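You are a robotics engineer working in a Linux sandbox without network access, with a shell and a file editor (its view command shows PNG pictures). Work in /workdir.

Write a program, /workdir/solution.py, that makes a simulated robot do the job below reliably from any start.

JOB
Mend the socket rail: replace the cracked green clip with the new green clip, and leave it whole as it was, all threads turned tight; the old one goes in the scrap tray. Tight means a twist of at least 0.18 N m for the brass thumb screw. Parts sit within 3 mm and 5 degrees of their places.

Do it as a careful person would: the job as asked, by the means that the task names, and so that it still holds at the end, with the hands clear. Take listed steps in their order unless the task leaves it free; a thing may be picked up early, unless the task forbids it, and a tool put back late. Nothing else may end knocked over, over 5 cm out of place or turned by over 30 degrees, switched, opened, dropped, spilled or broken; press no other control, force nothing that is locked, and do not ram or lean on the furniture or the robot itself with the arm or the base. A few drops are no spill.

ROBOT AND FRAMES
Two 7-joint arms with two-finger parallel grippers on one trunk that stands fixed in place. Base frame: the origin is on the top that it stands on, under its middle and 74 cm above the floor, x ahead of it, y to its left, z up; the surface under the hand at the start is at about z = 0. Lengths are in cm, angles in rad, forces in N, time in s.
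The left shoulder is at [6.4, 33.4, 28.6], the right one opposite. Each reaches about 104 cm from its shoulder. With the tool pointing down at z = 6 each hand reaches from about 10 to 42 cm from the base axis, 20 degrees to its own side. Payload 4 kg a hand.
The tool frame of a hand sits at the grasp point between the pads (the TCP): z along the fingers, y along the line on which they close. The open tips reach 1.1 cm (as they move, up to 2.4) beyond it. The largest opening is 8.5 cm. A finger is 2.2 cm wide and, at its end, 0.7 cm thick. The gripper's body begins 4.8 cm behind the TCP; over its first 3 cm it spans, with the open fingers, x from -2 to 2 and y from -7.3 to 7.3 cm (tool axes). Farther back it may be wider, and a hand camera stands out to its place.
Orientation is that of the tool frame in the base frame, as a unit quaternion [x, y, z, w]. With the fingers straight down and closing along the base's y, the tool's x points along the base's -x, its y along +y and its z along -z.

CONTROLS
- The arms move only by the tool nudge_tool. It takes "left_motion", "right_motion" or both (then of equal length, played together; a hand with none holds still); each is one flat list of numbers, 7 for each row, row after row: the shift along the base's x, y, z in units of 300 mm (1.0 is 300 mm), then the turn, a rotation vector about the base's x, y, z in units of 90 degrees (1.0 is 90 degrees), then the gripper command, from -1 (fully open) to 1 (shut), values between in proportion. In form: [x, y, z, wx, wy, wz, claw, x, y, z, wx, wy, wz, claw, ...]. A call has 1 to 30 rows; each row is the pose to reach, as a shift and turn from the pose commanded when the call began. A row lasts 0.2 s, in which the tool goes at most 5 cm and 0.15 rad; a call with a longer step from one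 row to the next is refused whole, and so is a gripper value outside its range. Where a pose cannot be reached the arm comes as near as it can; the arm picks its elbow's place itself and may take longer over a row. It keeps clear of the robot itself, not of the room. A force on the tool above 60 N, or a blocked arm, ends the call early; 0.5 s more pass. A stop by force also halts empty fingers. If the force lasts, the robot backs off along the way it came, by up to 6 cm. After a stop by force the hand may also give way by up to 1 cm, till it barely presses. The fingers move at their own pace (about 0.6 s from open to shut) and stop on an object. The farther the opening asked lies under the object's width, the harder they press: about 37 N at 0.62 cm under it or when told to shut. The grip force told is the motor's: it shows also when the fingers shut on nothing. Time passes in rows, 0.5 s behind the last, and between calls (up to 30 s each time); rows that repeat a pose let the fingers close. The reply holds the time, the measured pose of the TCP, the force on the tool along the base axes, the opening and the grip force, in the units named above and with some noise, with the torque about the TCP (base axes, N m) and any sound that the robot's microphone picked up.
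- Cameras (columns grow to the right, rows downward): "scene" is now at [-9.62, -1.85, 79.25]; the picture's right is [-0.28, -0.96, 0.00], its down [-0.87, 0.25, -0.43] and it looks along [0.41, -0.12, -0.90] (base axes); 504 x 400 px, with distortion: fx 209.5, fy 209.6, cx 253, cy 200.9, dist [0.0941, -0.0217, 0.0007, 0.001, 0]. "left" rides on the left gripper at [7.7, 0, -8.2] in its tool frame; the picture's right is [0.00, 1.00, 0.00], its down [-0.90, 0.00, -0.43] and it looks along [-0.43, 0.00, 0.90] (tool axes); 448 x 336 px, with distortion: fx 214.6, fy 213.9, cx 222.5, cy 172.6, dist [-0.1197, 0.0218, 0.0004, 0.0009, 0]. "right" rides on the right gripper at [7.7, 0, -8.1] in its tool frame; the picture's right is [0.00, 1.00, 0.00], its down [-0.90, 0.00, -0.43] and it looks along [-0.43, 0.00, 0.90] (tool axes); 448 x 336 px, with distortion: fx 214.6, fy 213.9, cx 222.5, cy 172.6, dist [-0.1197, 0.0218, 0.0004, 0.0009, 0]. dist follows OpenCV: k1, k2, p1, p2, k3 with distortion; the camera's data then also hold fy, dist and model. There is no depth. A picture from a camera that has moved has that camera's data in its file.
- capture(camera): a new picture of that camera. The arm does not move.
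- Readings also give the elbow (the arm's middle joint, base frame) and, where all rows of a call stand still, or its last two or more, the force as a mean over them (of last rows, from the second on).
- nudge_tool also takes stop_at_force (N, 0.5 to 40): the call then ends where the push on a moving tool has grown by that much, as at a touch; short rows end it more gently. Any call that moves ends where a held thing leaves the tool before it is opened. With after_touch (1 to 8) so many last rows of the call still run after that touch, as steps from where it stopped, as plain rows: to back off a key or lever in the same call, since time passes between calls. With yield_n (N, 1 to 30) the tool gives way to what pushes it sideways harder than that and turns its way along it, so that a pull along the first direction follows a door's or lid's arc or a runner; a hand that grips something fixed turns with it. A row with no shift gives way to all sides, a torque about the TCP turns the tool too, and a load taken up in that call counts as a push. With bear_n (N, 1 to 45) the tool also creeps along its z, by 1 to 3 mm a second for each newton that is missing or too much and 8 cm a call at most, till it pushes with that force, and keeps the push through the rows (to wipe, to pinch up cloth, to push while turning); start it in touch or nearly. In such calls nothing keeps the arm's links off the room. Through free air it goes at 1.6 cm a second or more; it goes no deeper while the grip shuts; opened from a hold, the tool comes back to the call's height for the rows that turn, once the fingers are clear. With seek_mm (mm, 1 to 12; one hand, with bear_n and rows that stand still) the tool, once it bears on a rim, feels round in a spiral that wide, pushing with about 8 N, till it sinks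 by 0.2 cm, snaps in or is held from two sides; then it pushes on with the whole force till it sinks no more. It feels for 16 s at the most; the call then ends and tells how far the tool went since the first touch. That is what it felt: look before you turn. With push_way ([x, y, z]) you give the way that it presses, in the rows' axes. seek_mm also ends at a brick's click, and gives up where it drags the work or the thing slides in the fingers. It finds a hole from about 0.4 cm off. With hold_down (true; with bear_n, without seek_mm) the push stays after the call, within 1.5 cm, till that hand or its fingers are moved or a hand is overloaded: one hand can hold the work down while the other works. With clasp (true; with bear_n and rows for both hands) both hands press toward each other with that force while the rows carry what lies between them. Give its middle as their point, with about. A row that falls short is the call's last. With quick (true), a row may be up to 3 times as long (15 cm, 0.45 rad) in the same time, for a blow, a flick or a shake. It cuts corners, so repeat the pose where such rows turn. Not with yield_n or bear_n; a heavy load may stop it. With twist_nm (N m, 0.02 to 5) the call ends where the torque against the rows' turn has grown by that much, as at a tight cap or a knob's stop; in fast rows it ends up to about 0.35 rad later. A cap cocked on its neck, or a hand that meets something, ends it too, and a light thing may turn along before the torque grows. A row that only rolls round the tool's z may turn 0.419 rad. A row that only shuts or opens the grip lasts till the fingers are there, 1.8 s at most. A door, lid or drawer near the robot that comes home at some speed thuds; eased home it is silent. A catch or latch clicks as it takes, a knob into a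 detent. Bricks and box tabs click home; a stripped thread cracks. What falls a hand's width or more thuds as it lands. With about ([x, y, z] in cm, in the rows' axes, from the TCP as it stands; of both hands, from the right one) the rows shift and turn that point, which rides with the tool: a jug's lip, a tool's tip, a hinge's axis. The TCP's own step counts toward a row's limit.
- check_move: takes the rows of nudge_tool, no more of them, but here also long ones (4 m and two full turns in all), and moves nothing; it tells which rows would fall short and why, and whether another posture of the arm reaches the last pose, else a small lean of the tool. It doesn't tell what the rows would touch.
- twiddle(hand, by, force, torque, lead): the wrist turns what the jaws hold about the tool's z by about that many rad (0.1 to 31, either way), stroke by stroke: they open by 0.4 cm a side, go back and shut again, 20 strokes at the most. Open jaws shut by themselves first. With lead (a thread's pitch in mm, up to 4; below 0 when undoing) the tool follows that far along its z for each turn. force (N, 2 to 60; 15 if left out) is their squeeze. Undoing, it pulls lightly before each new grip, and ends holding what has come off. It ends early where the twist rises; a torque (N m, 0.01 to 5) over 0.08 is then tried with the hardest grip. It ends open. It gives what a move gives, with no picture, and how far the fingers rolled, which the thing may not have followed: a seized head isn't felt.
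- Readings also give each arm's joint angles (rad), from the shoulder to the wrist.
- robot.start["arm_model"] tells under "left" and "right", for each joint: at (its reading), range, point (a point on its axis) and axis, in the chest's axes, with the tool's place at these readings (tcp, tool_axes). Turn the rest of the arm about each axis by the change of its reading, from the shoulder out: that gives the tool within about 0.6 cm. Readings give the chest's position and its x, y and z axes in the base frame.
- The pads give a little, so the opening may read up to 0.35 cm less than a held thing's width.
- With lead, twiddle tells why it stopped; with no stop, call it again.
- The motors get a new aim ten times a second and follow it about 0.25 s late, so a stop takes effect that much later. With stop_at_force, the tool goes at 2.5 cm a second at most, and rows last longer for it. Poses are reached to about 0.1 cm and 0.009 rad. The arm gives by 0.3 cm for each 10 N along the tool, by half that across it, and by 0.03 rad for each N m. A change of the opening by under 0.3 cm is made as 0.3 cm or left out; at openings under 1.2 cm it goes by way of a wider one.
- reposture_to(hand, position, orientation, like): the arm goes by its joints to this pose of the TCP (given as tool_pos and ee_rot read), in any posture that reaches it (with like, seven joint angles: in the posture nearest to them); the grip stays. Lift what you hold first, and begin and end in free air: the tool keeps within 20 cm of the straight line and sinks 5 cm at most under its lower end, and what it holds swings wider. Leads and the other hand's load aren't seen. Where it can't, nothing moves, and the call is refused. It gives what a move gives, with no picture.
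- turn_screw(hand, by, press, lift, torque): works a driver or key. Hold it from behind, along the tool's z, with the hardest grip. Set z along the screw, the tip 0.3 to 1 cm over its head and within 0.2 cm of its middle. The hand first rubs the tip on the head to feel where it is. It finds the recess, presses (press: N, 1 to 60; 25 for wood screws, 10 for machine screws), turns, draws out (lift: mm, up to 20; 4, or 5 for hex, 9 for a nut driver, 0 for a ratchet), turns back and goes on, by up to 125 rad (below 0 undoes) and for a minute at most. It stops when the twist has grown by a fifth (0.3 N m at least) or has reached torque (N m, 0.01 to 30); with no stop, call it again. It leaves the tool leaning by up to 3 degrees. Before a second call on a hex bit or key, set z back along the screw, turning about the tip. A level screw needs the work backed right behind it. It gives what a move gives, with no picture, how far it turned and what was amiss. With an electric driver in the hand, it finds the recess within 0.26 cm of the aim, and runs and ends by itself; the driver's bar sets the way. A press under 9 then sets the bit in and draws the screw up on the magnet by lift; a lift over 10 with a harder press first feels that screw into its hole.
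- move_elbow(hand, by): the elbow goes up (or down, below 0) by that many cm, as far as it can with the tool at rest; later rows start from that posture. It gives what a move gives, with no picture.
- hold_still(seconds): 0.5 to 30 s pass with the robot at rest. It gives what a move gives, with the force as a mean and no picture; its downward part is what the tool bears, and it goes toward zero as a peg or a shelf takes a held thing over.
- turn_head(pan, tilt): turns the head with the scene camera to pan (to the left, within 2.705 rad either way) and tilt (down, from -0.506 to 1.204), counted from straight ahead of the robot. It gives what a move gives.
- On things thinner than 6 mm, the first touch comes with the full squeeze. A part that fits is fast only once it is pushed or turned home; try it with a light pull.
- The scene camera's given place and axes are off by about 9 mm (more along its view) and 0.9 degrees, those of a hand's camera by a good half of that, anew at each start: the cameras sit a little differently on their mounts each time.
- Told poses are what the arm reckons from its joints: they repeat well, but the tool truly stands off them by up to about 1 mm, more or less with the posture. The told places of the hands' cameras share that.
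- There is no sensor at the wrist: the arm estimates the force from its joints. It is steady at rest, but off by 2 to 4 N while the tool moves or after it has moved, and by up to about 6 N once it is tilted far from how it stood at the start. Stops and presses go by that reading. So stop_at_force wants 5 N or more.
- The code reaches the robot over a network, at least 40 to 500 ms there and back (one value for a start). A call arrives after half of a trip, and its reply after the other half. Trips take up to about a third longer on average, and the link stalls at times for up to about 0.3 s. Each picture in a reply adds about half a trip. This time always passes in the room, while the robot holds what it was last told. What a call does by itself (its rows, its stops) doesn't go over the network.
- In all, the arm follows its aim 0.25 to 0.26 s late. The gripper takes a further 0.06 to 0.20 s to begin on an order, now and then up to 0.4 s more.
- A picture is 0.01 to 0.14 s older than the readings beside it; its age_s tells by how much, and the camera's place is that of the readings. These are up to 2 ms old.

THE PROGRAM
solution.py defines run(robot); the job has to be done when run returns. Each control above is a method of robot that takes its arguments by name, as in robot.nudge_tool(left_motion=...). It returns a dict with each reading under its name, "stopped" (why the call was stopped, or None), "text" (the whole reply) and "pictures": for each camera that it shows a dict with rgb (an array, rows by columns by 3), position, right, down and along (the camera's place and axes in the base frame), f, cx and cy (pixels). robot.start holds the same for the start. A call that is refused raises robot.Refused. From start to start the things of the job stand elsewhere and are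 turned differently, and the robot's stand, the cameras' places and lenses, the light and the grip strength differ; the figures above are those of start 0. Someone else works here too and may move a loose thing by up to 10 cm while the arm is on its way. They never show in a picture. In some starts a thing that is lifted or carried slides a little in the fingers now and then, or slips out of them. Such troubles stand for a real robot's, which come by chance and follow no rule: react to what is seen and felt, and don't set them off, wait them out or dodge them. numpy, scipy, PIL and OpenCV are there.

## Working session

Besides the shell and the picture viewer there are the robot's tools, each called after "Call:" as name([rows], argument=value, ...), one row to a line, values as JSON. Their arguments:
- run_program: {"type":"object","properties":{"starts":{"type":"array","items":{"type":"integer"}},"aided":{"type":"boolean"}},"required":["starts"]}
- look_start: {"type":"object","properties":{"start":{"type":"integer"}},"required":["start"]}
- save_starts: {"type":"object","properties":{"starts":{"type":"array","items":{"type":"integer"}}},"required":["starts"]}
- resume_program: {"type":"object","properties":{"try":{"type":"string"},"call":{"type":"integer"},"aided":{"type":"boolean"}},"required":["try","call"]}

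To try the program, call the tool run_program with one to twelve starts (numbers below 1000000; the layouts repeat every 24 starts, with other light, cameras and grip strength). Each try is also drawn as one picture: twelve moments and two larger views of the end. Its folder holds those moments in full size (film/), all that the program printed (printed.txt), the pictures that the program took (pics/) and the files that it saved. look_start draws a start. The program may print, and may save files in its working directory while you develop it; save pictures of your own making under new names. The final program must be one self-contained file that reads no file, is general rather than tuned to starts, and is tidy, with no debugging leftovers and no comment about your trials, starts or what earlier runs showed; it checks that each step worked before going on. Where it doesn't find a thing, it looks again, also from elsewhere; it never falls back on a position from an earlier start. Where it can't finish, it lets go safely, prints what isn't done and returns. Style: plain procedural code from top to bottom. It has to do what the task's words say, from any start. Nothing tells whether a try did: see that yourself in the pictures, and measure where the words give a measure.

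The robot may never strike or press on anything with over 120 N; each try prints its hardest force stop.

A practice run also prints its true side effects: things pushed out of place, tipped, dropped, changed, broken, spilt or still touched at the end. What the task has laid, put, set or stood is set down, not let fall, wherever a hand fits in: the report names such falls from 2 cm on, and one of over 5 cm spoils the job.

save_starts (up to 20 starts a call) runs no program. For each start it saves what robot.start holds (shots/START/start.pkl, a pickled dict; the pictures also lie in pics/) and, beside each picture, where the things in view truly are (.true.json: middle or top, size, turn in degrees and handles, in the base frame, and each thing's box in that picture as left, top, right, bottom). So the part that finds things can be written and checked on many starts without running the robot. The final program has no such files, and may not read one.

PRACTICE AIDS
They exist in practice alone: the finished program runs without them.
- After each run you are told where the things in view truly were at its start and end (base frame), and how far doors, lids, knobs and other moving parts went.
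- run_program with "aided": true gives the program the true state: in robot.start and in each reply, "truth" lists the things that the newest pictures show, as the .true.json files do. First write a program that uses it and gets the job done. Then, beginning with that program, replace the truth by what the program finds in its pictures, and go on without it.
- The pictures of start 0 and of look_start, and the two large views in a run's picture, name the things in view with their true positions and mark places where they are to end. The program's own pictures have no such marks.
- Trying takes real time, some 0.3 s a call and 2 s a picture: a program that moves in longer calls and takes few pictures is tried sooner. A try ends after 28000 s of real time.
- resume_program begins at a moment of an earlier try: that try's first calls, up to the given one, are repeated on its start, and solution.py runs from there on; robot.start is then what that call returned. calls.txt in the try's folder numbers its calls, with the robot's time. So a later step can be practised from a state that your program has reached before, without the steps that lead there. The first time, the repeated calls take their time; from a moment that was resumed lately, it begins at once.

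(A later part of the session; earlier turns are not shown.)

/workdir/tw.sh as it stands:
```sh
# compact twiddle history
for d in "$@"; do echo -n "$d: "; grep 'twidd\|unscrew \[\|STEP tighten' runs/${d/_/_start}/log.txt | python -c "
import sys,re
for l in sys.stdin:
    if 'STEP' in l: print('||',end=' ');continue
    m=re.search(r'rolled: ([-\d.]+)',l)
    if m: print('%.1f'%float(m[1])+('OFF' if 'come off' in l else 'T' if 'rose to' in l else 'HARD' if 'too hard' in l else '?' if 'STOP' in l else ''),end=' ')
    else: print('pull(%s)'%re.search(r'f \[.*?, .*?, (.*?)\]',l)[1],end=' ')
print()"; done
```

Call:
run_program(starts=[100,101,102,103,107,110,113,114,115,117,118,119], aided=true)

```text
start 100: the program ran to its end; ended at 887 s after 255 calls; force stops 0; side effects: none; picture: runs/024_start100/film.png
truly, at the start (base frame, cm): socket rail board middle [17.7, -19.3, 1.9], turned -44.0 degrees; red clip middle [6.2, -8.1, 3.6], turned -44.0 degrees; red-banded socket middle [6.2, -8.1, 5.6], turned -44.0 degrees; white clip middle [8.9, -10.7, 3.6], turned -44.0 degrees; white-banded socket middle [8.9, -10.7, 5.6], turned -44.0 degrees; yellow clip middle [11.6, -13.4, 3.6], turned -44.0 degrees; yellow-banded socket middle [11.6, -13.4, 5.6], turned -44.0 degrees; green clip middle [-2.1, -19.3, 1.4], turned 4.0 degrees; green-banded socket middle [14.4, -16.1, 5.6], turned -44.0 degrees; orange clip middle [17.1, -18.7, 3.6], turned -44.0 degrees; orange-banded socket middle [17.1, -18.7, 5.6], turned -44.0 degrees; blue clip middle [19.8, -21.4, 3.6], turned -44.0 degrees; blue-banded socket middle [19.8, -21.4, 5.6], turned -44.0 degrees; end stop middle [23.0, -24.5, 3.0], turned -44.0 degrees; brass thumb screw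 middle [23.8, -25.3, 3.8], turned -44.0 degrees; cracked green clip middle [14.4, -16.1, 3.6], turned -44.0 degrees
truly, at the end (base frame, cm): socket rail board middle [17.7, -19.4, 1.9], turned -44.0 degrees; red clip middle [6.2, -8.1, 3.6], turned -45.0 degrees; red-banded socket middle [6.2, -8.1, 5.6], turned -45.0 degrees; white clip middle [8.9, -10.7, 3.6], turned -45.0 degrees; white-banded socket middle [8.9, -10.7, 5.6], turned -45.0 degrees; yellow clip middle [11.6, -13.4, 3.6], turned -45.0 degrees; yellow-banded socket middle [11.6, -13.4, 5.6], turned -45.0 degrees; green clip middle [14.3, -16.1, 3.6], turned -45.0 degrees; green-banded socket middle [14.2, -16.1, 5.6], turned -45.0 degrees; orange clip middle [17.0, -18.7, 3.6], turned -45.0 degrees; orange-banded socket middle [17.0, -18.7, 5.6], turned -44.0 degrees; blue clip middle [19.7, -21.4, 3.6], turned -45.0 degrees; blue-banded socket middle [19.8, -21.4, 5.6], turned -45.0 degrees; end stop middle [23.0, -24.6, 3.0], turned -45.0 degrees; brass thumb screw middle [23.7, -25.3, 3.8], turned -24.0 degrees; cracked green clip middle [48.3, -54.7, 1.8], turned 16.0 degrees
The socket rail is mended.

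start 101: the program ran to its end; ended at 900 s after 272 calls; force stops 0; side effects: none; picture: runs/024_start101/film.png
truly, at the start (base frame, cm): socket rail board middle [26.4, 25.2, 1.9], turned -102.0 degrees; red clip middle [29.7, 41.0, 3.6], turned -102.0 degrees; red-banded socket middle [29.7, 41.0, 5.6], turned -102.0 degrees; white clip middle [28.9, 37.3, 3.6], turned -102.0 degrees; white-banded socket middle [28.9, 37.3, 5.6], turned -102.0 degrees; yellow clip middle [28.1, 33.5, 3.6], turned -102.0 degrees; yellow-banded socket middle [28.1, 33.5, 5.6], turned -102.0 degrees; green clip middle [4.7, 51.5, 1.4], turned -81.0 degrees; green-banded socket middle [27.4, 29.8, 5.6], turned -102.0 degrees; orange clip middle [26.6, 26.1, 3.6], turned -102.0 degrees; orange-banded socket middle [26.6, 26.1, 5.6], turned -102.0 degrees; blue clip middle [25.8, 22.3, 3.6], turned -102.0 degrees; blue-banded socket middle [25.8, 22.3, 5.6], turned -102.0 degrees; end stop middle [24.9, 18.0, 3.0], turned -102.0 degrees; brass thumb screw middle [24.7, 16.9, 3.8], turned -102.0 degrees; cracked green clip middle [27.4, 29.8, 3.6], turned -102.0 degrees
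truly, at the end (base frame, cm): socket rail board middle [26.5, 25.4, 1.9], turned -102.0 degrees; red clip middle [29.7, 41.1, 3.6], turned -102.0 degrees; red-banded socket middle [29.8, 41.1, 5.6], turned -102.0 degrees; white clip middle [29.0, 37.4, 3.6], turned -102.0 degrees; white-banded socket middle [29.0, 37.4, 5.6], turned -102.0 degrees; yellow clip middle [28.2, 33.7, 3.6], turned -102.0 degrees; yellow-banded socket middle [28.2, 33.7, 5.6], turned -102.0 degrees; green clip middle [27.5, 29.9, 3.6], turned -102.0 degrees; green-banded socket middle [27.5, 29.9, 5.6], turned -95.0 degrees; orange clip middle [26.7, 26.2, 3.6], turned -102.0 degrees; orange-banded socket middle [26.7, 26.2, 5.6], turned -102.0 degrees; blue clip middle [25.9, 22.5, 3.6], turned -102.0 degrees; blue-banded socket middle [25.9, 22.5, 5.6], turned -102.0 degrees; end stop middle [25.0, 18.1, 3.0], turned -101.0 degrees; brass thumb screw middle [24.7, 17.0, 3.8], turned -65.0 degrees; cracked green clip middle [15.3, -12.8, 1.8], turned -30.0 degrees
The socket rail is mended.

start 102: the program ran to its end; ended at 822 s after 267 calls; force stops 0; side effects: none; picture: runs/024_start102/film.png
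truly, at the start (base frame, cm): socket rail board middle [27.9, -26.7, 1.9], turned -46.0 degrees; red clip middle [16.7, -15.1, 3.6], turned -46.0 degrees; red-banded socket middle [16.7, -15.1, 5.6], turned -46.0 degrees; white clip middle [19.4, -17.8, 3.6], turned -46.0 degrees; white-banded socket middle [19.4, -17.8, 5.6], turned -46.0 degrees; yellow clip middle [22.0, -20.6, 3.6], turned -46.0 degrees; yellow-banded socket middle [22.0, -20.6, 5.6], turned -46.0 degrees; green clip middle [7.1, -12.9, 1.4], turned -8.0 degrees; green-banded socket middle [24.7, -23.3, 5.6], turned -46.0 degrees; orange clip middle [27.3, -26.1, 3.6], turned -46.0 degrees; orange-banded socket middle [27.3, -26.1, 5.6], turned -46.0 degrees; blue clip middle [30.0, -28.8, 3.6], turned -46.0 degrees; blue-banded socket middle [30.0, -28.8, 5.6], turned -46.0 degrees; end stop middle [33.1, -32.0, 3.0], turned -46.0 degrees; brass thumb screw middle [33.8, -32.8, 3.8], turned -46.0 degrees; cracked green clip middle [24.7, -23.3, 3.6], turned -46.0 degrees
truly, at the end (base frame, cm): socket rail board middle [27.8, -26.7, 1.9], turned -46.0 degrees; red clip middle [16.7, -15.1, 3.6], turned -46.0 degrees; red-banded socket middle [16.7, -15.1, 5.6], turned -46.0 degrees; white clip middle [19.3, -17.8, 3.6], turned -46.0 degrees; white-banded socket middle [19.3, -17.8, 5.6], turned -46.0 degrees; yellow clip middle [22.0, -20.6, 3.6], turned -46.0 degrees; yellow-banded socket middle [22.0, -20.6, 5.6], turned -46.0 degrees; green clip middle [24.6, -23.4, 3.6], turned -46.0 degrees; green-banded socket middle [24.6, -23.4, 5.6], turned -45.0 degrees; orange clip middle [27.2, -26.1, 3.6], turned -46.0 degrees; orange-banded socket middle [27.2, -26.1, 5.6], turned -46.0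 degrees; blue clip middle [29.9, -28.9, 3.6], turned -46.0 degrees; blue-banded socket middle [29.8, -28.9, 5.6], turned -46.0 degrees; end stop middle [33.0, -32.0, 3.0], turned -45.0 degrees; brass thumb screw middle [33.7, -32.8, 3.8], turned -37.0 degrees; cracked green clip middle [48.6, -55.0, 1.8], turned -45.0 degrees
The socket rail is mended.

start 103: the program ran to its end; ended at 831 s after 247 calls; force stops 0; side effects: none; picture: runs/024_start103/film.png
truly, at the start (base frame, cm): socket rail board middle [35.0, -24.6, 1.9], turned -16.0 degrees; red clip middle [19.5, -20.1, 3.6], turned -16.0 degrees; red-banded socket middle [19.5, -20.1, 5.6], turned -16.0 degrees; white clip middle [23.2, -21.2, 3.6], turned -16.0 degrees; white-banded socket middle [23.2, -21.2, 5.6], turned -16.0 degrees; yellow clip middle [26.8, -22.2, 3.6], turned -16.0 degrees; yellow-banded socket middle [26.8, -22.2, 5.6], turned -16.0 degrees; green clip middle [-5.1, -19.1, 1.4], turned -28.0 degrees; green-banded socket middle [30.5, -23.3, 5.6], turned -16.0 degrees; orange clip middle [34.1, -24.4, 3.6], turned -16.0 degrees; orange-banded socket middle [34.1, -24.4, 5.6], turned -16.0 degrees; blue clip middle [37.8, -25.4, 3.6], turned -16.0 degrees; blue-banded socket middle [37.8, -25.4, 5.6], turned -16.0 degrees; end stop middle [42.1, -26.7, 3.0], turned -16.0 degrees; brass thumb screw middle [43.1, -27.0, 3.8], turned -16.0 degrees; cracked green clip middle [30.5, -23.3, 3.6], turned -16.0 degrees
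truly, at the end (base frame, cm): socket rail board middle [34.8, -24.8, 1.9], turned -17.0 degrees; red clip middle [19.4, -20.2, 3.6], turned -17.0 degrees; red-banded socket middle [19.4, -20.2, 5.6], turned -16.0 degrees; white clip middle [23.0, -21.3, 3.6], turned -17.0 degrees; white-banded socket middle [23.0, -21.3, 5.6], turned -17.0 degrees; yellow clip middle [26.7, -22.4, 3.6], turned -17.0 degrees; yellow-banded socket middle [26.7, -22.4, 5.6], turned -17.0 degrees; green clip middle [30.3, -23.5, 3.6], turned -17.0 degrees; green-banded socket middle [30.3, -23.5, 5.6], turned -18.0 degrees; orange clip middle [33.9, -24.6, 3.6], turned -17.0 degrees; orange-banded socket middle [33.9, -24.7, 5.6], turned -16.0 degrees; blue clip middle [37.6, -25.7, 3.6], turned -17.0 degrees; blue-banded socket middle [37.5, -25.7, 5.6], turned -16.0 degrees; end stop middle [42.0, -27.0, 3.0], turned -17.0 degrees; brass thumb screw middle [42.9, -27.3, 3.8], turned -2.0 degrees; cracked green clip middle [48.5, -55.0, 1.8], turned -45.0 degrees
The socket rail is mended.

start 107: the program ran to its end; ended at 863 s after 300 calls; force stops 0; side effects: none; picture: runs/024_start107/film.png
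truly, at the start (base frame, cm): socket rail board middle [28.9, -18.9, 1.9], turned -65.0 degrees; red clip middle [22.2, -4.3, 3.6], turned -65.0 degrees; red-banded socket middle [22.2, -4.3, 5.6], turned -65.0 degrees; white clip middle [23.8, -7.7, 3.6], turned -65.0 degrees; white-banded socket middle [23.8, -7.7, 5.6], turned -65.0 degrees; yellow clip middle [25.4, -11.2, 3.6], turned -65.0 degrees; yellow-banded socket middle [25.4, -11.2, 5.6], turned -65.0 degrees; green clip middle [-8.0, -17.2, 1.4], turned -72.0 degrees; green-banded socket middle [27.0, -14.7, 5.6], turned -65.0 degrees; orange clip middle [28.6, -18.1, 3.6], turned -65.0 degrees; orange-banded socket middle [28.6, -18.1, 5.6], turned -65.0 degrees; blue clip middle [30.2, -21.6, 3.6], turned -65.0 degrees; blue-banded socket middle [30.2, -21.6, 5.6], turned -65.0 degrees; end stop middle [32.0, -25.6, 3.0], turned -65.0 degrees; brass thumb screw middle [32.5, -26.6, 3.8], turned -65.0 degrees; cracked green clip middle [27.0, -14.7, 3.6], turned -65.0 degrees
truly, at the end (base frame, cm): socket rail board middle [29.0, -18.9, 1.9], turned -65.0 degrees; red clip middle [22.3, -4.2, 3.6], turned -65.0 degrees; red-banded socket middle [22.3, -4.2, 5.6], turned -65.0 degrees; white clip middle [23.8, -7.7, 3.6], turned -66.0 degrees; white-banded socket middle [23.8, -7.7, 5.6], turned -66.0 degrees; yellow clip middle [25.4, -11.2, 3.6], turned -66.0 degrees; yellow-banded socket middle [25.4, -11.2, 5.6], turned -66.0 degrees; green clip middle [27.0, -14.6, 3.6], turned -66.0 degrees; green-banded socket middle [27.0, -14.6, 5.6], turned -69.0 degrees; orange clip middle [28.6, -18.1, 3.6], turned -66.0 degrees; orange-banded socket middle [28.6, -18.1, 5.6], turned -66.0 degrees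; blue clip middle [30.3, -21.6, 3.6], turned -65.0 degrees; blue-banded socket middle [30.2, -21.6, 5.6], turned -65.0 degrees; end stop middle [32.1, -25.7, 3.0], turned -65.0 degrees; brass thumb screw middle [32.5, -26.6, 3.8], turned -25.0 degrees; cracked green clip middle [41.6, -48.1, 1.8], turned -45.0 degrees
The socket rail is mended.

start 110: the program ran to its end; ended at 862 s after 255 calls; force stops 0; side effects: none; picture: runs/024_start110/film.png
truly, at the start (base frame, cm): socket rail board middle [26.2, 20.0, 1.9], turned -115.0 degrees; red clip middle [32.9, 34.6, 3.6], turned -115.0 degrees; red-banded socket middle [32.9, 34.6, 5.6], turned -115.0 degrees; white clip middle [31.3, 31.1, 3.6], turned -115.0 degrees; white-banded socket middle [31.3, 31.1, 5.6], turned -115.0 degrees; yellow clip middle [29.7, 27.7, 3.6], turned -115.0 degrees; yellow-banded socket middle [29.7, 27.7, 5.6], turned -115.0 degrees; green clip middle [21.2, 53.5, 1.4], turned -68.0 degrees; green-banded socket middle [28.1, 24.2, 5.6], turned -115.0 degrees; orange clip middle [26.5, 20.8, 3.6], turned -115.0 degrees; orange-banded socket middle [26.5, 20.8, 5.6], turned -115.0 degrees; blue clip middle [24.9, 17.3, 3.6], turned -115.0 degrees; blue-banded socket middle [24.9, 17.3, 5.6], turned -115.0 degrees; end stop middle [23.1, 13.3, 3.0], turned -115.0 degrees; brass thumb screw middle [22.6, 12.3, 3.8], turned -115.0 degrees; cracked green clip middle [28.1, 24.2, 3.6], turned -115.0 degrees
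truly, at the end (base frame, cm): socket rail board middle [26.1, 20.0, 1.9], turned -115.0 degrees; red clip middle [32.9, 34.6, 3.6], turned -115.0 degrees; red-banded socket middle [32.9, 34.6, 5.6], turned -115.0 degrees; white clip middle [31.3, 31.2, 3.6], turned -115.0 degrees; white-banded socket middle [31.3, 31.2, 5.6], turned -115.0 degrees; yellow clip middle [29.7, 27.7, 3.6], turned -115.0 degrees; yellow-banded socket middle [29.7, 27.7, 5.6], turned -115.0 degrees; green clip middle [28.1, 24.3, 3.6], turned -115.0 degrees; green-banded socket middle [28.2, 24.3, 5.6], turned -114.0 degrees; orange clip middle [26.4, 20.9, 3.6], turned -115.0 degrees; orange-banded socket middle [26.3, 20.9, 5.6], turned -115.0 degrees; blue clip middle [24.9, 17.4, 3.6], turned -115.0 degrees; blue-banded socket middle [24.9, 17.4, 5.6], turned -113.0 degrees; end stop middle [22.9, 13.3, 3.0], turned -115.0 degrees; brass thumb screw middle [22.5, 12.3, 3.8], turned -19.0 degrees; cracked green clip middle [15.1, -12.6, 1.8], turned -29.0 degrees
The socket rail is mended.

start 113: the program ran to its end; ended at 805 s after 256 calls; force stops 0; side effects: none; picture: runs/024_start113/film.png
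truly, at the start (base frame, cm): socket rail board middle [27.6, -26.2, 1.9], turned -14.0 degrees; red clip middle [11.9, -22.4, 3.6], turned -14.0 degrees; red-banded socket middle [11.9, -22.4, 5.6], turned -14.0 degrees; white clip middle [15.6, -23.3, 3.6], turned -14.0 degrees; white-banded socket middle [15.6, -23.3, 5.6], turned -14.0 degrees; yellow clip middle [19.3, -24.2, 3.6], turned -14.0 degrees; yellow-banded socket middle [19.3, -24.2, 5.6], turned -14.0 degrees; green clip middle [-1.3, -11.5, 1.4], turned -32.0 degrees; green-banded socket middle [23.0, -25.1, 5.6], turned -14.0 degrees; orange clip middle [26.7, -26.0, 3.6], turned -14.0 degrees; orange-banded socket middle [26.7, -26.0, 5.6], turned -14.0 degrees; blue clip middle [30.4, -26.9, 3.6], turned -14.0 degrees; blue-banded socket middle [30.4, -26.9, 5.6], turned -14.0 degrees; end stop middle [34.8, -28.0, 3.0], turned -14.0 degrees; brass thumb screw middle [35.8, -28.2, 3.8], turned -14.0 degrees; cracked green clip middle [23.0, -25.1, 3.6], turned -14.0 degrees
truly, at the end (base frame, cm): socket rail board middle [27.5, -26.2, 1.9], turned -14.0 degrees; red clip middle [11.9, -22.4, 3.6], turned -14.0 degrees; red-banded socket middle [11.9, -22.4, 5.6], turned -14.0 degrees; white clip middle [15.6, -23.3, 3.6], turned -14.0 degrees; white-banded socket middle [15.6, -23.3, 5.6], turned -14.0 degrees; yellow clip middle [19.3, -24.2, 3.6], turned -14.0 degrees; yellow-banded socket middle [19.3, -24.2, 5.6], turned -14.0 degrees; green clip middle [23.0, -25.1, 3.6], turned -14.0 degrees; green-banded socket middle [22.9, -25.2, 5.6], turned -13.0 degrees; orange clip middle [26.7, -26.0, 3.6], turned -14.0 degrees; orange-banded socket middle [26.7, -26.1, 5.6], turned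 -13.0 degrees; blue clip middle [30.4, -26.9, 3.6], turned -13.0 degrees; blue-banded socket middle [30.4, -26.9, 5.6], turned -14.0 degrees; end stop middle [34.8, -28.0, 3.0], turned -14.0 degrees; brass thumb screw middle [35.8, -28.3, 3.8], turned 175.0 degrees; cracked green clip middle [48.6, -55.1, 1.8], turned -45.0 degrees
The socket rail is mended.

start 114: the program ran to its end; ended at 831 s after 274 calls; force stops 0; side effects: none; picture: runs/024_start114/film.png
truly, at the start (base frame, cm): socket rail board middle [25.6, 24.8, 1.9], turned -119.0 degrees; red clip middle [33.3, 38.9, 3.6], turned -119.0 degrees; red-banded socket middle [33.3, 38.9, 5.6], turned -119.0 degrees; white clip middle [31.5, 35.6, 3.6], turned -119.0 degrees; white-banded socket middle [31.5, 35.6, 5.6], turned -119.0 degrees; yellow clip middle [29.6, 32.3, 3.6], turned -119.0 degrees; yellow-banded socket middle [29.6, 32.3, 5.6], turned -119.0 degrees; green clip middle [21.9, 50.8, 1.4], turned -64.0 degrees; green-banded socket middle [27.8, 28.9, 5.6], turned -119.0 degrees; orange clip middle [26.0, 25.6, 3.6], turned -119.0 degrees; orange-banded socket middle [26.0, 25.6, 5.6], turned -119.0 degrees; blue clip middle [24.1, 22.3, 3.6], turned -119.0 degrees; blue-banded socket middle [24.1, 22.3, 5.6], turned -119.0 degrees; end stop middle [22.0, 18.4, 3.0], turned -119.0 degrees; brass thumb screw middle [21.5, 17.4, 3.8], turned -119.0 degrees; cracked green clip middle [27.8, 28.9, 3.6], turned -119.0 degrees
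truly, at the end (base frame, cm): socket rail board middle [25.4, 24.8, 1.9], turned -118.0 degrees; red clip middle [33.1, 38.9, 3.6], turned -119.0 degrees; red-banded socket middle [33.1, 38.9, 5.6], turned -118.0 degrees; white clip middle [31.2, 35.6, 3.6], turned -119.0 degrees; white-banded socket middle [31.3, 35.6, 5.6], turned -118.0 degrees; yellow clip middle [29.5, 32.2, 3.6], turned -119.0 degrees; yellow-banded socket middle [29.5, 32.3, 5.6], turned -118.0 degrees; green clip middle [27.6, 28.9, 3.6], turned -119.0 degrees; green-banded socket middle [27.6, 28.9, 5.6], turned -120.0 degrees; orange clip middle [25.8, 25.5, 3.6], turned -119.0 degrees; orange-banded socket middle [25.9, 25.6, 5.6], turned -119.0 degrees; blue clip middle [24.0, 22.2, 3.6], turned -119.0 degrees; blue-banded socket middle [24.1, 22.3, 5.6], turned -117.0 degrees; end stop middle [21.9, 18.3, 3.0], turned -119.0 degrees; brass thumb screw middle [21.4, 17.4, 3.8], turned -95.0 degrees; cracked green clip middle [15.4, -12.9, 1.8], turned -30.0 degrees
The socket rail is mended.

start 115: the program ran to its end; ended at 1171 s after 337 calls; force stops 0; side effects: none; picture: runs/024_start115/film.png
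truly, at the start (base frame, cm): socket rail board middle [22.5, -32.8, 1.9], turned -41.0 degrees; red clip middle [10.4, -22.3, 3.6], turned -41.0 degrees; red-banded socket middle [10.4, -22.3, 5.6], turned -41.0 degrees; white clip middle [13.3, -24.8, 3.6], turned -41.0 degrees; white-banded socket middle [13.3, -24.8, 5.6], turned -41.0 degrees; yellow clip middle [16.1, -27.3, 3.6], turned -41.0 degrees; yellow-banded socket middle [16.1, -27.3, 5.6], turned -41.0 degrees; green clip middle [-3.5, -14.6, 1.4], turned -69.0 degrees; green-banded socket middle [19.0, -29.8, 5.6], turned -41.0 degrees; orange clip middle [21.9, -32.3, 3.6], turned -41.0 degrees; orange-banded socket middle [21.9, -32.3, 5.6], turned -41.0 degrees; blue clip middle [24.8, -34.8, 3.6], turned -41.0 degrees; blue-banded socket middle [24.8, -34.8, 5.6], turned -41.0 degrees; end stop middle [28.1, -37.7, 3.0], turned -41.0 degrees; brass thumb screw middle [28.9, -38.4, 3.8], turned -41.0 degrees; cracked green clip middle [19.0, -29.8, 3.6], turned -41.0 degrees
truly, at the end (base frame, cm): socket rail board middle [22.6, -32.7, 1.9], turned -41.0 degrees; red clip middle [10.4, -22.1, 3.6], turned -41.0 degrees; red-banded socket middle [10.4, -22.2, 5.6], turned -41.0 degrees; white clip middle [13.3, -24.6, 3.6], turned -41.0 degrees; white-banded socket middle [13.3, -24.6, 5.6], turned -41.0 degrees; yellow clip middle [16.2, -27.1, 3.6], turned -41.0 degrees; yellow-banded socket middle [16.2, -27.1, 5.6], turned -41.0 degrees; green clip middle [19.0, -29.6, 3.6], turned -41.0 degrees; green-banded socket middle [19.0, -29.6, 5.6], turned -41.0 degrees; orange clip middle [21.9, -32.1, 3.6], turned -41.0 degrees; orange-banded socket middle [21.9, -32.0, 5.6], turned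 -41.0 degrees; blue clip middle [24.8, -34.5, 3.6], turned -41.0 degrees; blue-banded socket middle [24.8, -34.5, 5.6], turned -41.0 degrees; end stop middle [28.1, -37.4, 3.0], turned -41.0 degrees; brass thumb screw middle [29.0, -38.2, 3.8], turned 2.0 degrees; cracked green clip middle [48.7, -54.9, 1.8], turned -45.0 degrees
The socket rail is mended.

start 117: the program ran to its end; ended at 912 s after 280 calls; force stops 0; side effects: none; picture: runs/024_start117/film.png
truly, at the start (base frame, cm): socket rail board middle [24.6, -27.1, 1.9], turned -32.0 degrees; red clip middle [10.9, -18.6, 3.6], turned -32.0 degrees; red-banded socket middle [10.9, -18.6, 5.6], turned -32.0 degrees; white clip middle [14.1, -20.6, 3.6], turned -32.0 degrees; white-banded socket middle [14.1, -20.6, 5.6], turned -32.0 degrees; yellow clip middle [17.4, -22.6, 3.6], turned -32.0 degrees; yellow-banded socket middle [17.4, -22.6, 5.6], turned -32.0 degrees; green clip middle [3.4, -9.3, 1.4], turned -35.0 degrees; green-banded socket middle [20.6, -24.6, 5.6], turned -32.0 degrees; orange clip middle [23.8, -26.6, 3.6], turned -32.0 degrees; orange-banded socket middle [23.8, -26.6, 5.6], turned -32.0 degrees; blue clip middle [27.1, -28.6, 3.6], turned -32.0 degrees; blue-banded socket middle [27.1, -28.6, 5.6], turned -32.0 degrees; end stop middle [30.8, -31.0, 3.0], turned -32.0 degrees; brass thumb screw middle [31.8, -31.6, 3.8], turned -32.0 degrees; cracked green clip middle [20.6, -24.6, 3.6], turned -32.0 degrees
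truly, at the end (base frame, cm): socket rail board middle [24.1, -27.3, 1.9], turned -34.0 degrees; red clip middle [10.7, -18.4, 3.6], turned -34.0 degrees; red-banded socket middle [10.7, -18.4, 5.6], turned -34.0 degrees; white clip middle [13.9, -20.5, 3.6], turned -34.0 degrees; white-banded socket middle [13.9, -20.5, 5.6], turned -34.0 degrees; yellow clip middle [17.0, -22.6, 3.6], turned -34.0 degrees; yellow-banded socket middle [17.0, -22.6, 5.6], turned -34.0 degrees; green clip middle [20.3, -24.6, 3.6], turned -34.0 degrees; green-banded socket middle [20.3, -24.7, 5.6], turned -41.0 degrees; orange clip middle [23.4, -26.7, 3.6], turned -34.0 degrees; orange-banded socket middle [23.4, -26.7, 5.6], turned -33.0 degrees; blue clip middle [26.6, -28.8, 3.6], turned -34.0 degrees; blue-banded socket middle [26.6, -28.8, 5.6], turned -34.0 degrees; end stop middle [30.3, -31.3, 3.0], turned -34.0 degrees; brass thumb screw middle [31.2, -32.0, 3.8], turned 21.0 degrees; cracked green clip middle [48.7, -55.0, 1.8], turned -45.0 degrees
The socket rail is mended.

start 118: the program ran to its end; ended at 903 s after 254 calls; force stops 0; side effects: none; picture: runs/024_start118/film.png
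truly, at the start (base frame, cm): socket rail board middle [29.4, -27.5, 1.9], turned -18.0 degrees; red clip middle [14.1, -22.4, 3.6], turned -18.0 degrees; red-banded socket middle [14.1, -22.4, 5.6], turned -18.0 degrees; white clip middle [17.8, -23.6, 3.6], turned -18.0 degrees; white-banded socket middle [17.8, -23.6, 5.6], turned -18.0 degrees; yellow clip middle [21.4, -24.8, 3.6], turned -18.0 degrees; yellow-banded socket middle [21.4, -24.8, 5.6], turned -18.0 degrees; green clip middle [1.1, -25.1, 1.4], turned -32.0 degrees; green-banded socket middle [25.0, -26.0, 5.6], turned -18.0 degrees; orange clip middle [28.6, -27.2, 3.6], turned -18.0 degrees; orange-banded socket middle [28.6, -27.2, 5.6], turned -18.0 degrees; blue clip middle [32.2, -28.4, 3.6], turned -18.0 degrees; blue-banded socket middle [32.2, -28.4, 5.6], turned -18.0 degrees; end stop middle [36.5, -29.8, 3.0], turned -18.0 degrees; brass thumb screw middle [37.5, -30.1, 3.8], turned -18.0 degrees; cracked green clip middle [25.0, -26.0, 3.6], turned -18.0 degrees
truly, at the end (base frame, cm): socket rail board middle [29.5, -27.5, 1.9], turned -19.0 degrees; red clip middle [14.2, -22.4, 3.6], turned -19.0 degrees; red-banded socket middle [14.2, -22.4, 5.6], turned -18.0 degrees; white clip middle [17.9, -23.6, 3.6], turned -19.0 degrees; white-banded socket middle [17.8, -23.6, 5.6], turned -19.0 degrees; yellow clip middle [21.5, -24.8, 3.6], turned -19.0 degrees; yellow-banded socket middle [21.4, -24.7, 5.6], turned -19.0 degrees; green clip middle [25.1, -25.9, 3.6], turned -19.0 degrees; green-banded socket middle [25.1, -25.9, 5.6], turned -18.0 degrees; orange clip middle [28.7, -27.1, 3.6], turned -19.0 degrees; orange-banded socket middle [28.7, -27.1, 5.6], turned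 -18.0 degrees; blue clip middle [32.3, -28.3, 3.6], turned -19.0 degrees; blue-banded socket middle [32.3, -28.3, 5.6], turned -18.0 degrees; end stop middle [36.5, -29.8, 3.0], turned -18.0 degrees; brass thumb screw middle [37.5, -30.2, 3.8], turned 44.0 degrees; cracked green clip middle [48.6, -55.1, 1.8], turned -45.0 degrees
The socket rail is mended.

start 119: the program ran to its end; ended at 759 s after 246 calls; force stops 0; side effects: none; picture: runs/024_start119/film.png
truly, at the start (base frame, cm): socket rail board middle [31.8, -24.2, 1.9], turned -53.0 degrees; red clip middle [22.1, -11.4, 3.6], turned -53.0 degrees; red-banded socket middle [22.1, -11.4, 5.6], turned -53.0 degrees; white clip middle [24.4, -14.5, 3.6], turned -53.0 degrees; white-banded socket middle [24.4, -14.5, 5.6], turned -53.0 degrees; yellow clip middle [26.7, -17.5, 3.6], turned -53.0 degrees; yellow-banded socket middle [26.7, -17.5, 5.6], turned -53.0 degrees; green clip middle [-3.2, -28.0, 1.4], turned -19.0 degrees; green-banded socket middle [29.0, -20.5, 5.6], turned -53.0 degrees; orange clip middle [31.3, -23.6, 3.6], turned -53.0 degrees; orange-banded socket middle [31.3, -23.6, 5.6], turned -53.0 degrees; blue clip middle [33.6, -26.6, 3.6], turned -53.0 degrees; blue-banded socket middle [33.6, -26.6, 5.6], turned -53.0 degrees; end stop middle [36.3, -30.1, 3.0], turned -53.0 degrees; brass thumb screw middle [37.0, -31.0, 3.8], turned -53.0 degrees; cracked green clip middle [29.0, -20.5, 3.6], turned -53.0 degrees
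truly, at the end (base frame, cm): socket rail board middle [31.7, -24.3, 1.9], turned -53.0 degrees; red clip middle [22.1, -11.4, 3.6], turned -53.0 degrees; red-banded socket middle [22.1, -11.4, 5.6], turned -53.0 degrees; white clip middle [24.3, -14.5, 3.6], turned -53.0 degrees; white-banded socket middle [24.3, -14.5, 5.6], turned -53.0 degrees; yellow clip middle [26.6, -17.5, 3.6], turned -53.0 degrees; yellow-banded socket middle [26.6, -17.5, 5.6], turned -53.0 degrees; green clip middle [29.0, -20.6, 3.6], turned -53.0 degrees; green-banded socket middle [29.0, -20.7, 5.6], turned -56.0 degrees; orange clip middle [31.3, -23.7, 3.6], turned -53.0 degrees; orange-banded socket middle [31.2, -23.6, 5.6], turned -54.0 degrees; blue clip middle [33.5, -26.7, 3.6], turned -53.0 degrees; blue-banded socket middle [33.5, -26.8, 5.6], turned -53.0 degrees; end stop middle [36.2, -30.3, 3.0], turned -54.0 degrees; brass thumb screw middle [36.8, -31.1, 3.8], turned -24.0 degrees; cracked green clip middle [48.2, -54.9, 1.8], turned 16.0 degrees
The socket rail is mended.
```

```bash
cd /workdir; cp -r src /workdir/dev/src_024; python dev/dist.py 024 019 | cut -c1-130; grep -c 'MISS' runs/024_*/log.txt | tr '\n' ' '; echo; grep 'NOTHELD\|SHORT\|NOROUTE' runs/024_*/log.txt | cut -c10-100; bash tw.sh 024_{100,101,102,103,107,110,113,114,115,117,118,119}
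```

```text
024_start100
024_start101
024_start102
024_start103
024_start107
024_start110
024_start113
024_start114
024_start115
   slide cracked v43 [-0.1 -0.   1.1  0. ]->[-0.1  0.1  1.4  1. ]
024_start117
024_start118
024_start119
019_start10
019_start11
019_start14
019_start17
   MOVED board v14 [ 27.6 -26.3   1.9]->[ 29.2 -26.8   1.9]
   MOVED cracked v14 [ 23.  -25.1   3.6]->[ 24.6 -25.7   3.6]
   MOVED blue v14 [ 30.4 -26.9   3.6]->[ 32.  -27.5   3.6]
   MOVED orange v14 [ 26.7 -26.    3.6]->[ 28.3 -26.6   3.6]
019_start18
019_start19
019_start21
019_start23
   slide new v32 [-0.1  0.   1.6  0. ]->[0.1 0.1 2.  4. ]
019_start4
019_start5
   MOVED new v70 [27.  29.6  3.6]->[26.7 28.6  3.6]
   MOVED orange v70 [26.2 25.9  3.6]->[25.9 24.9  3.6]
019_start6
   MOVED board v14 [ 27.9 -26.7   1.9]->[ 29.4 -28.1   1.9]
   MOVED cracked v14 [ 24.7 -23.4   3.6]->[ 26.1 -24.8   3.6]
   MOVED blue v14 [ 29.9 -28.9   3.6]->[ 31.4 -30.3   3.6]
   MOVED orange v14 [ 27.3 -26.1   3.6]->[ 28.8 -27.5   3.6]
019_start7
runs/024_start100/log.txt:2 runs/024_start101/log.txt:6 runs/024_start102/log.txt:1 runs/024_start103/log.txt:3 runs/024_start107/log.txt:8 runs/024_start110/log.txt:1 runs/024_start113/log.txt:3 runs/024_start114/log.txt:2 runs/024_start115/log.txt:6 runs/024_start117/log.txt:2 runs/024_start118/log.txt:2 runs/024_start119/log.txt:0 
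start100/log.txt:  22.2 NOROUTE right
start100/log.txt:  31.3 NOROUTE right
start100/log.txt: 456.1 SHORT [1.215, 0.003]
start100/log.txt: 461.7 SHORT [1.195, 0.005]
start101/log.txt:  13.1 NOROUTE right
start101/log.txt: 403.3 NOROUTE right
start101/log.txt: 846.3 NOROUTE right
start101/log.txt: 846.3 NOROUTE right
start101/log.txt: 846.3 NOROUTE right
start101/log.txt: 846.3 NOROUTE right
start101/log.txt: 846.3 NOROUTE right
start102/log.txt: 437.2 SHORT [1.159, 0.005]
start102/log.txt: 442.1 SHORT [1.147, 0.005]
start107/log.txt: 337.0 NOTHELD blue 2.68
start113/log.txt: 426.4 SHORT [1.207, 0.006]
start113/log.txt: 431.0 SHORT [1.203, 0.006]
start114/log.txt: 422.7 SHORT [0.229, 0.002]
start114/log.txt: 584.5 SHORT [0.862, 0.001]
start114/log.txt: 584.5 NOTHELD stop 2.49
start114/log.txt: 584.5 NOTHELD stop 2.49
start114/log.txt: 584.5 NOTHELD stop 2.49
start114/log.txt: 584.5 NOTHELD stop 2.49
start115/log.txt: 494.9 SHORT [0.347, 0.005]
start115/log.txt: 655.7 SHORT [0.092, 0.002]
start117/log.txt:  28.2 NOROUTE right
start117/log.txt:  41.5 NOROUTE right
start117/log.txt: 298.5 NOROUTE right
start117/log.txt: 483.3 SHORT [1.198, 0.006]
start117/log.txt: 488.4 SHORT [1.244, 0.006]
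start118/log.txt: 433.7 SHORT [0.299, 0.006]
start118/log.txt: 477.2 SHORT [1.245, 0.002]
start118/log.txt: 482.9 SHORT [1.214, 0.007]
024_100: -2.0 -14.3 -12.6 -3.3T pull(-0.3) || 15.4 12.6 2.5T 0.0T 
024_101: -2.0 -14.7 -12.6 -3.3T pull(0.3) || 15.2 12.6 2.5T 0.0T 
024_102: -2.0 -14.3 -12.6 -3.1OFF || 15.4 12.6 2.7T 0.0T 
024_103: -2.0 -14.3 -12.6 -3.3T pull(-2.0) || 15.0 12.6 3.0T 0.0T 
024_107: -2.0 -14.8 -12.4 -3.3T pull(1.0) || 14.5 12.6 3.4T 0.0T 
024_110: -2.0 -12.6 -12.6 -6.3T pull(0.6) || 14.1 13.3 2.5T 0.0T 
024_113: -2.0 -15.9 -12.4 -4.7OFF || 15.4 12.6 2.5T 0.0T 
024_114: -2.0 -14.1 -12.6 -3.1OFF || 14.8 12.6 3.2T 0.0T 
024_115: -2.0 -14.7 -12.6 -3.2T pull(-1.2) || 10.8 5.4 1.0? 0.0? 0.0? pull(-8.3) pull(-6.8) 0.0? 0.0? pull(-8.2) pull(-5.4) -2.0 -8.0 pull(-9.5) pull(-5.9) -2.0 -6.6OFF 16.8 12.6 1.2T 0.0T 
024_117: -2.0 -14.8 -12.6 -3.1OFF || 15.0 12.6 2.5T 0.0T 
024_118: -2.0 -15.0 -12.6 -3.1OFF || 15.2 12.6 2.5T 0.0T 
024_119: -2.0 -14.5 -12.6 -3.1OFF || 14.7 12.6 3.4T 0.0T 
```

```bash
cd /workdir; grep -B7 -A6 'NOTHELD' runs/024_start107/log.txt | cut -c1-150; echo; grep -B12 -A16 -m1 'NOTHELD' runs/024_start114/log.txt | cut -c1-190; echo; sed -n '/STEP tighten/,$p' runs/024_start115/log.txt | grep 'twidd' | cut -c1-330 | head -8; echo;  grep -B8 -A9 -m1 'SHORT' runs/024_start100/log.txt | cut -c1-130
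```

```text
 330.2   see v26 l board ok [0.75] at [30.41, -22.06, 0.0] y-65.3 ERR [1.51, -3.16] dz 0.00 dyaw -0.3 tilt 0
 330.2   see v26 l blue MISS [0.0] at [2.95, 0.0, 2.2] y-0.0 ERR [1.44, -3.14] dz 0.00 dyaw -0.3 tilt 0
 331.5    #87 nudge l take/approach [30.31, -21.79, 10.35] f [-0.3, -1.3, 2.5] w 4.72 0.2 sw10 q7 -0.51  
 335.0    #88 nudge l take/approach [31.42, -24.22, 4.84] f [-2.2, -2.1, 2.7] w 4.72 0.1 sw8 q7 -0.53  
 335.0 approach blue ('left', 0, 26)
 337.0    #89 nudge l take/set_jaws [31.4, -24.23, 4.85] f [-2.1, -1.8, 2.9] w 2.68 17.7 sw8 q7 -0.53  
 337.0   inhand v27
 337.0 NOTHELD blue 2.68
 339.1    #91 nudge l withdraw/set_jaws [31.4, -24.23, 4.85] f [-2.1, -1.9, 2.9] w 4.76 0.1 sw8 q7 -0.53  
 340.9    #92 nudge l take/withdraw [30.36, -21.87, 10.27] f [0.1, -1.0, 3.4] w 4.76 0.0 sw10 q7 -0.50  
 340.9 SEARCH board
 343.6    #93 nudge l visit/travel [30.37, -21.98, 21.98] f [-1.3, -1.9, 1.6] w 4.76 0.0 sw15 q7 0.30  
 345.4    #94 nudge l travel/set_jaws [30.37, -21.98, 21.98] f [-1.3, -1.9, 1.5] w 8.52 0.0 sw15 q7 0.30  
 345.4   see v28 l board ok [0.9] at [30.13, -21.63, 0.0] y-65.5 ERR [1.23, -2.73] dz 0.00 dyaw -0.5 tilt 0

 571.0 CARRY stop
 574.0    #216 nudge r approach/travel [24.17, 5.01, 8.54] f [-0.6, 0.0, 0.2] w 4.68 0.1 sw-6 q7 -0.18  
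 574.0   see v55 r board ok [1.0] at [25.37, 24.7, 0.0] y-118.9 ERR [-0.13, -0.2] dz 0.00 dyaw 0.1 tilt 0
 574.0   see v55 r stop ok [0.98] at [17.86, 8.44, 0.0] y0.5 ERR [-0.23, -0.09] dz 0.00 dyaw -0.4 tilt 0
 575.2    #218 nudge r take/approach [24.17, 5.01, 8.54] f [-0.6, 0.1, 0.2] w 4.68 0.0 sw-6 q7 -0.18  
 578.6    #219 nudge r take/approach [24.18, 4.97, 2.47] f [-1.2, 1.2, 1.8] w 4.68 0.1 sw-6 q7 -0.20  
 578.6 approach stop ('right', 180, 0)
 580.4    #220 nudge r take/set_jaws [24.18, 5.0, 2.46] f [-0.5, 1.0, 0.8] w 3.39 29.8 sw-6 q7 -0.21  
 580.4   inhand v56
 582.1    #222 nudge r carry/set_down [24.18, 5.04, 4.17] f [0.0, -1.2, -1.9] w 3.39 30.4 sw-6 q7 -0.20  
 584.5    #223 nudge r bring_over/travel [19.77, 12.96, 6.53] f [0.9, -0.9, 0.1] w 2.49 0.0 sw-7 q7 -0.33 STOP stopped in row 10 (right hand): the held thing left the tool; the commanded pos
 584.5 SHORT [0.862, 0.001]
 584.5 NOTHELD stop 2.49
 584.5 NOTHELD stop 2.49
 584.5 NOTHELD stop 2.49
 584.5 NOTHELD stop 2.49
 586.3    #224 nudge r withdraw/set_jaws [19.78, 12.93, 6.57] f [0.8, -0.4, 0.0] w 4.68 0.1 sw-7 q7 -0.33  
 587.9    #225 nudge r release/withdraw [19.73, 12.94, 12.53] f [-0.1, 1.0, -1.5] w 4.68 0.0 sw-7 q7 -0.31  
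 587.9 SEARCH stop
 590.0    #226 nudge r visit/travel [22.27, 17.25, 21.33] f [-0.2, -0.2, -0.2] w 4.68 0.1 sw-9 q7 -0.25  
 591.8    #227 nudge r travel/set_jaws [22.27, 17.24, 21.33] f [-0.1, -0.2, -0.2] w 8.48 0.1 sw-9 q7 -0.25  
 591.8   see v57 r stop ok [0.0, 0.74, 0.83] at [15.03, 3.72, 2.2] y-0.1 ERR [-0.29, -0.23] dz 0.00 dyaw -0.0 tilt 0
 594.0    #229 nudge r visit/travel [23.63, 13.63, 19.48] f [-1.4, 1.6, -0.2] w 8.48 0.0 sw-9 q7 -0.21  
 594.0   see v58 r board ok [0.97] at [25.3, 24.59, 0.0] y-118.9 ERR [-0.2, -0.31] dz 0.00 dyaw 0.1 tilt 0
 594.0   see v58 r stop ok [0.95] at [14.86, 3.74, 2.2] y-0.7 ERR [-0.3, -0.23] dz 0.00 dyaw -0.5 tilt 0
 596.1    #231 nudge r travel/set_jaws [23.63, 13.64, 19.48] f [-1.4, 1.6, -0.1] w 4.68 0.1 sw-9 q7 -0.21  
 598.2    #232 nudge r approach/travel [21.44, 9.75, 10.78] f [1.0, -1.6, 1.1] w 4.68 0.0 sw-7 q7 -0.28  
 598.2   see v59 r board ok [0.98] at [25.35, 24.68, 0.0] y-118.8 ERR [-0.15, -0.22] dz 0.00 dyaw 0.2 tilt 0
 598.2   see v59 r stop ok [0.95] at [14.97, 3.75, 2.2] y0.1 ERR [-0.25, -0.18] dz 0.00 dyaw 0.3 tilt 0

 740.9    #281 twidd r screw_in/twiddle [28.81, -38.16, 6.76] f [1.3, -0.7, -0.7] w 3.85 0.1 sw81 q7 -0.83  !! ['the right forearm leant on something, up to 7 N', 'fingers rolled: 10.821', 'strokes: 7']
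 805.2    #282 twidd r screw_in/twiddle [28.93, -38.3, 6.87] f [1.5, -1.0, 0.1] w 3.85 0.1 sw120 q7 -3.06  !! ['fingers rolled: 5.358', 'strokes: 7']
 832.0    #283 twidd r screw_in/twiddle [28.7, -38.24, 6.9] f [1.4, -0.9, 0.2] w 2.59 43.2 sw123 q7 -0.89 STOP the arm has no room for the strokes !! ['fingers rolled: 1.047', 'strokes: 5', 'stopped: the arm has no room for the strokes']
 832.9    #284 twidd r unscrew/twiddle [28.7, -38.24, 6.9] f [1.5, -0.9, 0.1] w 2.59 43.0 sw123 q7 -0.89 STOP the wrist has no room to roll !! ['fingers rolled: 0.0', 'strokes: 0', 'stopped: the wrist has no room to roll']
 833.7    #285 twidd r unscrew/twiddle [28.7, -38.24, 6.9] f [1.4, -0.8, 0.1] w 2.59 42.3 sw123 q7 -0.89 STOP the wrist has no room to roll !! ['fingers rolled: 0.0', 'strokes: 0', 'stopped: the wrist has no room to roll']
 839.5    #290 twidd r unscrew/twiddle [28.63, -38.13, 7.04] f [3.1, -1.9, -7.1] w 2.59 42.7 sw121 q7 -0.89 STOP the wrist has no room to roll !! ['fingers rolled: 0.0', 'strokes: 0', 'stopped: the wrist has no room to roll']
 840.4    #291 twidd r unscrew/twiddle [28.63, -38.13, 7.04] f [3.2, -1.9, -7.1] w 2.59 42.7 sw121 q7 -0.89 STOP the wrist has no room to roll !! ['fingers rolled: 0.0', 'strokes: 0', 'stopped: the wrist has no room to roll']
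 856.8    #296 twidd r unscrew/twiddle [29.09, -38.38, 6.93] f [-0.1, -0.2, -1.3] w 3.85 0.1 sw74 q7 0.75  !! ['fingers rolled: -2.007', 'strokes: 2']

 446.4    #121 nudge l take/set_jaws [23.9, -25.64, 7.41] f [-0.2, 0.2, 0.9] w 2.24 30.7 sw10 q7 -0.58  
 446.4   inhand v33
 449.1    #123 nudge l carry/set_down [23.94, -25.62, 9.7] f [0.9, 0.3, -0.8] w 2.24 30.3 sw10 q7 -0.58  
 452.3    #124 nudge l bring_over/travel [27.86, -17.32, 7.43] f [0.6, 0.0, 0.4] w 2.24 30.2 sw9 q7 -0.51  
 452.3   inhand v34
 452.3   see v35 l board ok [0.71] at [17.44, -19.37, 0.0] y-44.0 ERR [-0.26, -0.07] dz 0.00 dyaw -0.0 tilt 0
 452.3   see v35 l new ok [0.99] at [6.11, 8.72, 0.0] y-0.3 ERR [-0.21, 0.16] dz 0.00 dyaw -0.3 tilt 0
 456.1    #127 nudge l set_down/lower [27.86, -17.39, 6.37] f [0.9, -0.1, 1.1] w 2.24 30.2 sw9 q7 -0.52 STOP stopped in row 8 (lef
 456.1 SHORT [1.215, 0.003]
 457.8    #128 nudge l set_down/lower [27.92, -17.34, 7.46] f [1.3, -0.3, -0.4] w 2.24 29.7 sw9 q7 -0.52  
 459.1    #129 nudge l lower/settle [28.15, -17.51, 7.48] f [1.4, -0.4, 0.0] w 2.24 30.4 sw9 q7 -0.50  
 461.7    #130 nudge l set_down/lower [28.11, -17.64, 6.35] f [1.3, -0.3, 1.0] w 2.24 30.0 sw9 q7 -0.50 STOP stopped in row 8 (lef
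 461.7 SHORT [1.195, 0.005]
 463.4    #131 nudge l set_down/lower [28.17, -17.55, 7.45] f [0.4, 0.2, -0.2] w 2.24 29.2 sw9 q7 -0.52  
 464.7    #132 nudge l lower/settle [27.66, -17.11, 7.53] f [0.4, 0.3, -0.1] w 2.24 30.2 sw9 q7 -0.51  
 467.8    #133 nudge l set_down/lower [27.57, -17.1, 5.18] f [1.1, 0.6, 1.4] w 2.24 29.9 sw9 q7 -0.52  
 469.9    #134 nudge l withdraw/set_jaws [27.58, -17.11, 5.1] f [0.8, 0.6, 0.2] w 3.56 0.1 sw9 q7 -0.52  
 472.0    #135 nudge l release/withdraw [27.6, -17.06, 11.14] f [1.5, 1.0, -1.0] w 3.56 0.1 sw9 q7 -0.50  
```

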